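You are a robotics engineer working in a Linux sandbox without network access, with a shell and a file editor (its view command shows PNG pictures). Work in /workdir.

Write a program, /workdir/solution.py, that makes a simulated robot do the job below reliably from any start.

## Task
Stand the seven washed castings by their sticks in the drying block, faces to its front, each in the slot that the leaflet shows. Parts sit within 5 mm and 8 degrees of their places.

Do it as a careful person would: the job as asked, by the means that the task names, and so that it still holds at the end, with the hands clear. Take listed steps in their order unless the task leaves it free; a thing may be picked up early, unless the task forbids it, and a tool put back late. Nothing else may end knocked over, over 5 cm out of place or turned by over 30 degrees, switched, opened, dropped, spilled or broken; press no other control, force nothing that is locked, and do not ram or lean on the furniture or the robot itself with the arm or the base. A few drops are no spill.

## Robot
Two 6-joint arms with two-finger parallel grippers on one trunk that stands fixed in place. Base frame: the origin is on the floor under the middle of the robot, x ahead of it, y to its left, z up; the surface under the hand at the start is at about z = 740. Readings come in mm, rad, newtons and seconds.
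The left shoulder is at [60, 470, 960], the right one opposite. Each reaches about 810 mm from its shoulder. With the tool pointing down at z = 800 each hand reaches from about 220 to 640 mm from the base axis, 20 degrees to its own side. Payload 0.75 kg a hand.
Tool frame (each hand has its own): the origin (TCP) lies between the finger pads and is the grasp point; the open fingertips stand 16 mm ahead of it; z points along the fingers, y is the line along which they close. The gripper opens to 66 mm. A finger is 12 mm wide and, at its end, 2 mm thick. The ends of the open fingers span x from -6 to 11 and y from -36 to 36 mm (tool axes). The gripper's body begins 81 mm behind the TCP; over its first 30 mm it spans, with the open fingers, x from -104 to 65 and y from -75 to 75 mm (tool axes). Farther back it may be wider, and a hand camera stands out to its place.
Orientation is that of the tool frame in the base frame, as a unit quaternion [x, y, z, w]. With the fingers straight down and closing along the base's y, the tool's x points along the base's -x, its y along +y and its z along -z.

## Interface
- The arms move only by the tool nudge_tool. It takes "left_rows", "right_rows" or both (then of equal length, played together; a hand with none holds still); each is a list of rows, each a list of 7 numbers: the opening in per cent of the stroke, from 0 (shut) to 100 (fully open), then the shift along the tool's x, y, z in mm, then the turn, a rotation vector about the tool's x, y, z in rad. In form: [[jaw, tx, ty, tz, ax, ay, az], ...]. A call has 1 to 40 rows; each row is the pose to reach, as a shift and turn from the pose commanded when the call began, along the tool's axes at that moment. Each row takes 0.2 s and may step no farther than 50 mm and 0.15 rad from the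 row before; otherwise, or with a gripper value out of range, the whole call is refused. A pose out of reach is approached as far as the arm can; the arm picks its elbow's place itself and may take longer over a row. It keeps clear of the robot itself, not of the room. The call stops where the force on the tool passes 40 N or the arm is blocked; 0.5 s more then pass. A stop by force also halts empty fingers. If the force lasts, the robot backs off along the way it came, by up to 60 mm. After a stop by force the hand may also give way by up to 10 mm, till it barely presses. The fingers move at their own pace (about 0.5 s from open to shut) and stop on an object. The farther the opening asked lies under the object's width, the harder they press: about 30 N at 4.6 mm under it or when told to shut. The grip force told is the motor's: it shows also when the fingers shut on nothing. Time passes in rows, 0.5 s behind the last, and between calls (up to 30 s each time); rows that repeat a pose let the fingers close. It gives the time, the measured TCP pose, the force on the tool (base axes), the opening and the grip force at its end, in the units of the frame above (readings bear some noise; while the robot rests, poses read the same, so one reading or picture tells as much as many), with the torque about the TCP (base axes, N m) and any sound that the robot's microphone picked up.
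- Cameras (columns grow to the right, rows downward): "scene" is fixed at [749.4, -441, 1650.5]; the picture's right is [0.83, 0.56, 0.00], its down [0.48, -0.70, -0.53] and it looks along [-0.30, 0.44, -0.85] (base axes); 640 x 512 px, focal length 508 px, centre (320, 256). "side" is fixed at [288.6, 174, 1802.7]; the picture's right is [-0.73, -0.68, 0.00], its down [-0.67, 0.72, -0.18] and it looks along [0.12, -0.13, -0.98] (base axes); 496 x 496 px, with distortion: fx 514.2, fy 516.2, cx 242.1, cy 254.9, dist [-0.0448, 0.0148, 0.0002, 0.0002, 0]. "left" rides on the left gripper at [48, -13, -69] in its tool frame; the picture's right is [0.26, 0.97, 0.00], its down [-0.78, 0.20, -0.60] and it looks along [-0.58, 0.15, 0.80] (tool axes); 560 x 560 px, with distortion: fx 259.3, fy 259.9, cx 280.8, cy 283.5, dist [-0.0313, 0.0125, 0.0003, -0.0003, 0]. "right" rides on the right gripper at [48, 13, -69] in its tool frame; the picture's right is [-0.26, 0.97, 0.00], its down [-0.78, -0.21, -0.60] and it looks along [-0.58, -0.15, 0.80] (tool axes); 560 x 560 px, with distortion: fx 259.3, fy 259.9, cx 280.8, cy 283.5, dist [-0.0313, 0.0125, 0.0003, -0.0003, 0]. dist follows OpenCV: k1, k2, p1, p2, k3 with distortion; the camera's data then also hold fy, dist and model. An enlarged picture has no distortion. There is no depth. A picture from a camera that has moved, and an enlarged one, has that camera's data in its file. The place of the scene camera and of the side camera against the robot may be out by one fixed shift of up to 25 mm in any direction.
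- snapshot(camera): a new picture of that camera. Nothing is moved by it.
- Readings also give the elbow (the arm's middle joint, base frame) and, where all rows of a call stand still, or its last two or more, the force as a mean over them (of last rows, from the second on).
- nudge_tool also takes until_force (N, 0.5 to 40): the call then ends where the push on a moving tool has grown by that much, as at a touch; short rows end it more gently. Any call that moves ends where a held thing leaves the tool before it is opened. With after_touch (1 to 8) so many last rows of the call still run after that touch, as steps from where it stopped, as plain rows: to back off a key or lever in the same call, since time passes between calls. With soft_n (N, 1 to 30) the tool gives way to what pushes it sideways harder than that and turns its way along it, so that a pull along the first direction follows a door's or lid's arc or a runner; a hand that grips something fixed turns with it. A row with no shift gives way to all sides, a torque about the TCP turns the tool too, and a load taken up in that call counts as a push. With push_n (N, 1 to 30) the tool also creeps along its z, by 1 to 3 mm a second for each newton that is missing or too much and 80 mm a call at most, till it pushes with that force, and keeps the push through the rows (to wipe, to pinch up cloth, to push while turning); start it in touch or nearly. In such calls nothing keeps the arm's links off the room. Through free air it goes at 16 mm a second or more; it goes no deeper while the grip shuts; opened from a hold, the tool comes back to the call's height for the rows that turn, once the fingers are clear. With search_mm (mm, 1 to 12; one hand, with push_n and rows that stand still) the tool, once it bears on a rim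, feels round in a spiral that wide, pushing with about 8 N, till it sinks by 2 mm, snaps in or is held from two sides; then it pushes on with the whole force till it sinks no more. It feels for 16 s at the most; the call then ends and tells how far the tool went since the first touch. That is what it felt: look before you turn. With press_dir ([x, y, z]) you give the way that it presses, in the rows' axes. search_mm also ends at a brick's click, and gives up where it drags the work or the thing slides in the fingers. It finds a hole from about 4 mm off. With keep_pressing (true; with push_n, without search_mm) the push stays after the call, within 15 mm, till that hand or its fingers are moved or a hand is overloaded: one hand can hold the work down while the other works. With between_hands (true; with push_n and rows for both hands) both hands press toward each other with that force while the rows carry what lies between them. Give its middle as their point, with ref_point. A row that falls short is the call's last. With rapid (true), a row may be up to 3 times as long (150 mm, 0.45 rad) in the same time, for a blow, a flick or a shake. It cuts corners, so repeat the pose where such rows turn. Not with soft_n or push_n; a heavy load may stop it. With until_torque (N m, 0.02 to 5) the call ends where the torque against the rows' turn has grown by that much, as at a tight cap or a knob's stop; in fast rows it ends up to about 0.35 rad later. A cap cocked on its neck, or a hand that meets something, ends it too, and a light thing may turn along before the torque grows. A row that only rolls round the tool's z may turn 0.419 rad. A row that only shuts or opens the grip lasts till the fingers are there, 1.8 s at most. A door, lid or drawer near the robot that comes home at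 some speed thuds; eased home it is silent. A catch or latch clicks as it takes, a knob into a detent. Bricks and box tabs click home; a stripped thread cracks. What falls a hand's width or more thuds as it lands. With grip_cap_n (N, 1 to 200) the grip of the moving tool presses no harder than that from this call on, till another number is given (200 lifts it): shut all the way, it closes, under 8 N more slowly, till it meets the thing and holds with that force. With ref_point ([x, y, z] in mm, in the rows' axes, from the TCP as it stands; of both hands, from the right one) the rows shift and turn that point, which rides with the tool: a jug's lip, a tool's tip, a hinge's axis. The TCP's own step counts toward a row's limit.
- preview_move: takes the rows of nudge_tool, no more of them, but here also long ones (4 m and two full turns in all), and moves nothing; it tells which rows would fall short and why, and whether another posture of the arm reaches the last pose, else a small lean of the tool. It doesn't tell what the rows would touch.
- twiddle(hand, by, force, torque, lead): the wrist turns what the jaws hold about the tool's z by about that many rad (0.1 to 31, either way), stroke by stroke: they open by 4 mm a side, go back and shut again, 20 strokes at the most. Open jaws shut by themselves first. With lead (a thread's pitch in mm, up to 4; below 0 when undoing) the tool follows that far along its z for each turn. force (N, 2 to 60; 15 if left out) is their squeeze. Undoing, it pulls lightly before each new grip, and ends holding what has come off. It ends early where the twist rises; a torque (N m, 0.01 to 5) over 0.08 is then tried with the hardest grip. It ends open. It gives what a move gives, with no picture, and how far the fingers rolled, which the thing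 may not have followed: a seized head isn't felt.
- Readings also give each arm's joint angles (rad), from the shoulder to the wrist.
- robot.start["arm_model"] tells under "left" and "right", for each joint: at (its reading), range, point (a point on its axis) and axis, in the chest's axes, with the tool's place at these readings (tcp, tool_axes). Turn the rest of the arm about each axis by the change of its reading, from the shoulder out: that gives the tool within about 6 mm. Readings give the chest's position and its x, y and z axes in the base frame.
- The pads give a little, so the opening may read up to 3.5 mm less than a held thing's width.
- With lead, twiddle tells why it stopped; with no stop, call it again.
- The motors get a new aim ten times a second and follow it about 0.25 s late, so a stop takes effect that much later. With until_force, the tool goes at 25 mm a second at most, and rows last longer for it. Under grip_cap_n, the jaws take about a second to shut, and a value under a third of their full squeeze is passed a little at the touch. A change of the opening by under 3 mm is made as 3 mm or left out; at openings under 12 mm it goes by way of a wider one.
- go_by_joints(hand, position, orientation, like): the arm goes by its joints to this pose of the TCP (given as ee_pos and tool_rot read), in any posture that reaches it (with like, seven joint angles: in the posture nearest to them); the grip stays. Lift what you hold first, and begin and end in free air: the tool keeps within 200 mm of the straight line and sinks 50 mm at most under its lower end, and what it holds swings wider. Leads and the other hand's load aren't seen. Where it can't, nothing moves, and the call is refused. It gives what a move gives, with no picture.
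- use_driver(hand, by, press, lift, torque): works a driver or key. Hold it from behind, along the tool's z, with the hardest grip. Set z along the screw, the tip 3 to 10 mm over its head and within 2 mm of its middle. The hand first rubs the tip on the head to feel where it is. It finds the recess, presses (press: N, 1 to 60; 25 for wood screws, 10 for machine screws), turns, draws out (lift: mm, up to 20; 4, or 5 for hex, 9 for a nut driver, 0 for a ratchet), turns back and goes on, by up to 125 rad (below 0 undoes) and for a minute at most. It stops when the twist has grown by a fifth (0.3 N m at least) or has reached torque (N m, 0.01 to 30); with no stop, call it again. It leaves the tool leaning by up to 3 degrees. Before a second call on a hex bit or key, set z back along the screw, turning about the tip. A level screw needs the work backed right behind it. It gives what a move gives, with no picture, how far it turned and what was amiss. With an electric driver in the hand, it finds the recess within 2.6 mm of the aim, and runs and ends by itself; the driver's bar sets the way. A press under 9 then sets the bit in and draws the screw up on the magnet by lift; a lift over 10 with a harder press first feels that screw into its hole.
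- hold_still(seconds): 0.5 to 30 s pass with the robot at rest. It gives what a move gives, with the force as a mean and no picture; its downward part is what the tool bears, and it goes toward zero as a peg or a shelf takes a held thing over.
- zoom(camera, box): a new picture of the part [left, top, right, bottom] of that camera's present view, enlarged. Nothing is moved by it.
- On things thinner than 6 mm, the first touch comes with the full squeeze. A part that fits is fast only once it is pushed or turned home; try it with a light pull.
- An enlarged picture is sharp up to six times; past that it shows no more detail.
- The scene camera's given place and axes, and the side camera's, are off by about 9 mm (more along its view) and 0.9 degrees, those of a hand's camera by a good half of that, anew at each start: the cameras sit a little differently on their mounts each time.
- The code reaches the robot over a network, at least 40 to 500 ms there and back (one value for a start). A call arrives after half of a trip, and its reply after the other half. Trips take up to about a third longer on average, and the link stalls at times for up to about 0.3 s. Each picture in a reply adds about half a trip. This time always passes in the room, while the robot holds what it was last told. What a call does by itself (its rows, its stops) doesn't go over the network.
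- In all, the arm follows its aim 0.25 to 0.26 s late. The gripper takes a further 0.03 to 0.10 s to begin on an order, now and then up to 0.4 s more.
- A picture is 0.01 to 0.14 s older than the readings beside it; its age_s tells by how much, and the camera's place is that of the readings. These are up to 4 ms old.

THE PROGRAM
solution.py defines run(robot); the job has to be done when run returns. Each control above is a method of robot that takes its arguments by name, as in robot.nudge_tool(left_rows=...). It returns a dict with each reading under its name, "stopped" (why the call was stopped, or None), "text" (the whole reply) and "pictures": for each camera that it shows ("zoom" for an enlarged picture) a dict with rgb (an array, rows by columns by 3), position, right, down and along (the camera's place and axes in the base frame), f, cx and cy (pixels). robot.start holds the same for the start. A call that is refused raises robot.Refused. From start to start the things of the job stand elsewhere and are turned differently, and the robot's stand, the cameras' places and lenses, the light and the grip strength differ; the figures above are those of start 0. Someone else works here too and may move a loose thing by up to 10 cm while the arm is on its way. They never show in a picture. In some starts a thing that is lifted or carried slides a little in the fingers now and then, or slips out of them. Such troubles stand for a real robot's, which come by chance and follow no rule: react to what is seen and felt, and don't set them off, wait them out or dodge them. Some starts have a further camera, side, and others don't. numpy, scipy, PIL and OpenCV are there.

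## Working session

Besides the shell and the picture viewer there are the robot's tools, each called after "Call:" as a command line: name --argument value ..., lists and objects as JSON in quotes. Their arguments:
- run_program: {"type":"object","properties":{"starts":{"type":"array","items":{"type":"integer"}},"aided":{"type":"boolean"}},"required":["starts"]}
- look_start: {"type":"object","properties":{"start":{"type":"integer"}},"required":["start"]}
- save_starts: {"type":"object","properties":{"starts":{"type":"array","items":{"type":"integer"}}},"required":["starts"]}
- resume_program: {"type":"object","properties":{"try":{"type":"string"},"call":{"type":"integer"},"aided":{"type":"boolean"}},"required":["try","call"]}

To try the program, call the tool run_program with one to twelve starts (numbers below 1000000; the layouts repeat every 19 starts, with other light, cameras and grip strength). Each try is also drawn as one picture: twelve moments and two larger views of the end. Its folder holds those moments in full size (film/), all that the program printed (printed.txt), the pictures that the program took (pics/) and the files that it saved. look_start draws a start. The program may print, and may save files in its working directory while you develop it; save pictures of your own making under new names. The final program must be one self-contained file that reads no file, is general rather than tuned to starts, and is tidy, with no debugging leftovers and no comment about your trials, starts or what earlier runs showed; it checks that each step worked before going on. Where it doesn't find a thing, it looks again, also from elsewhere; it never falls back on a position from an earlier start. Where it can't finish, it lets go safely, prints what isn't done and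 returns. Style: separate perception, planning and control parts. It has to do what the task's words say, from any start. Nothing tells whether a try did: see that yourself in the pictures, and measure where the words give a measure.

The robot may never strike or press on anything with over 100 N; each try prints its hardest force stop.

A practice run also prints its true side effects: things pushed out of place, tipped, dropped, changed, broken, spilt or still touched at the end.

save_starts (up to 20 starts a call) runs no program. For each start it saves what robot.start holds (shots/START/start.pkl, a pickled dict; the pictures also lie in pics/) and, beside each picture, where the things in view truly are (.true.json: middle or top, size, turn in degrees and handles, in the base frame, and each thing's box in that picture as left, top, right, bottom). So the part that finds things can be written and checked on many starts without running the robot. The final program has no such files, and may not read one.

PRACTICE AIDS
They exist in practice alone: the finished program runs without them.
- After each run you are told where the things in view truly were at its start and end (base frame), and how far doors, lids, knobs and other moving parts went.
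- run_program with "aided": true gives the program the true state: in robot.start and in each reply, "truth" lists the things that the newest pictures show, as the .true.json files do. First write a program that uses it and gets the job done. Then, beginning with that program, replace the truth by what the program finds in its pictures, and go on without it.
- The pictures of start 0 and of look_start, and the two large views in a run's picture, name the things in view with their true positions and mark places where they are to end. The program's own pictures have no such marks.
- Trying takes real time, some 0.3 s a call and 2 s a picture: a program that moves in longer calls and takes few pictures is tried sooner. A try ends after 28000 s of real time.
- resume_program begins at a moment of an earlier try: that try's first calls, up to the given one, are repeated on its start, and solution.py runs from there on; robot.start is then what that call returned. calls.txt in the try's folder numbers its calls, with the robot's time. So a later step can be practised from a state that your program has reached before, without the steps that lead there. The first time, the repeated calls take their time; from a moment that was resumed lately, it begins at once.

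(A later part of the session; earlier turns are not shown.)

View /workdir/runs/032_start185/film.png

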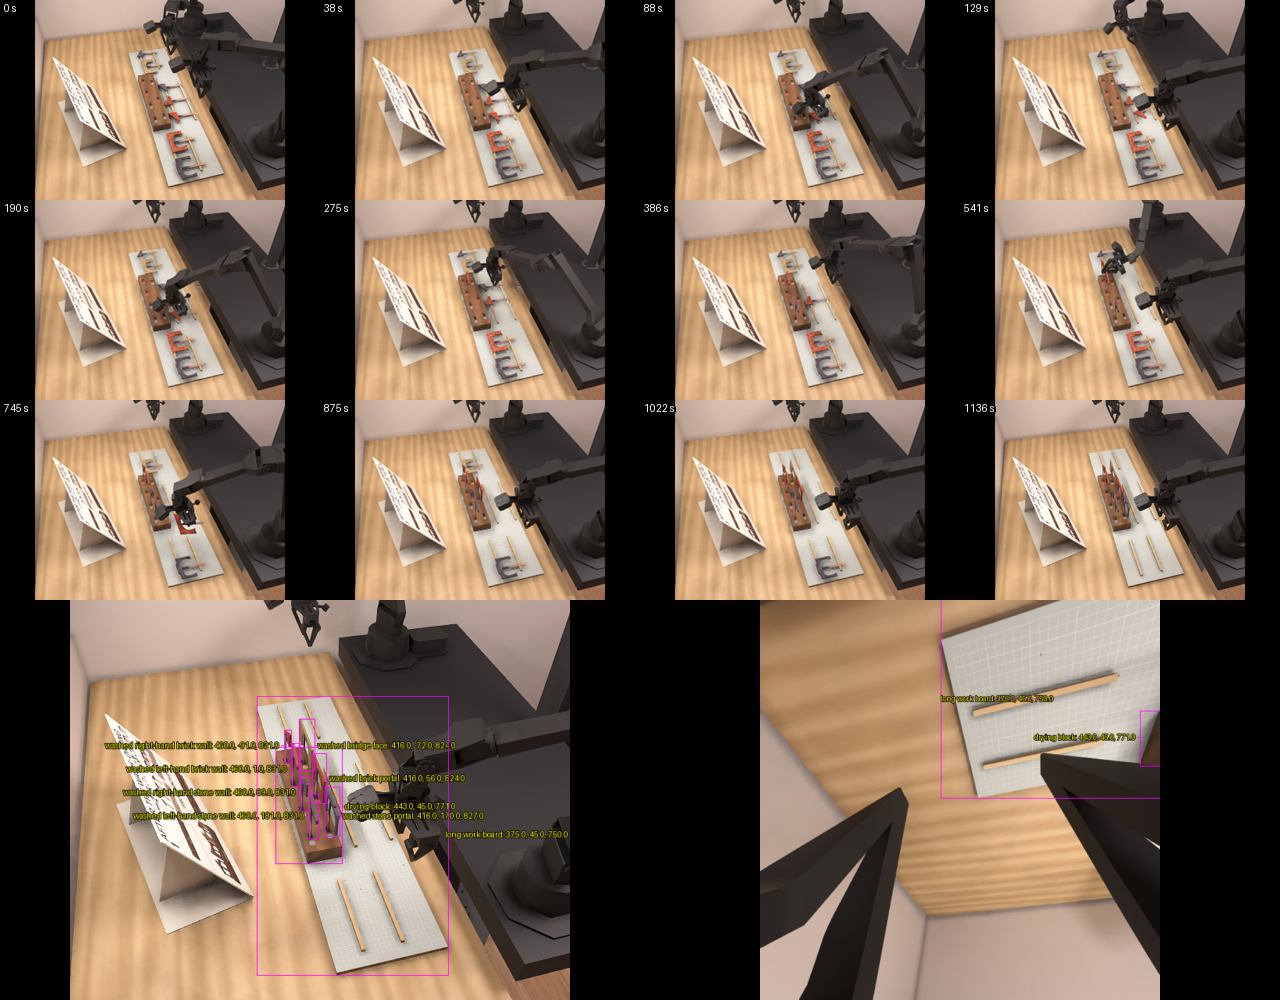

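```bash
cd /workdir; cmp solution.py final_v12.py && echo same; grep -n -i "trace\|truth\|pickle\|open(\|imwrite\|trial\|start [0-9]" solution.py; grep -n "print(" solution.py; cat runs/03[12]_*/printed.txt | cut -c1-200 | sed -E 's/the (left|right)-hand (stone|brick) wall|the (stone|brick) portal|the bridge face/X/; s/(left|right) (arm|hand)/A/g; s/row [0-9]+/row N/' | sort | uniq -c; ls runs/032_start185
```

```text
same
1867:    print(f"Trouble: {trouble}")
2216:        print(f"Not done: the {', the '.join(left)}." if left else "All seven castings stand in their slots.")
     24 All seven castings stand in their slots.
      1 Trouble: X doesn't seem to stand in its slot
     16 Trouble: X has moved in the fingers
      2 Trouble: X isn't where it was
      1 Trouble: X's stick doesn't go into its slot
      6 Trouble: the A was stopped: stopped in row N (A): the held thing left the tool; the commanded pose is now the measured one
calls.txt
film
film.png
pics
printed.txt
solution.py
```

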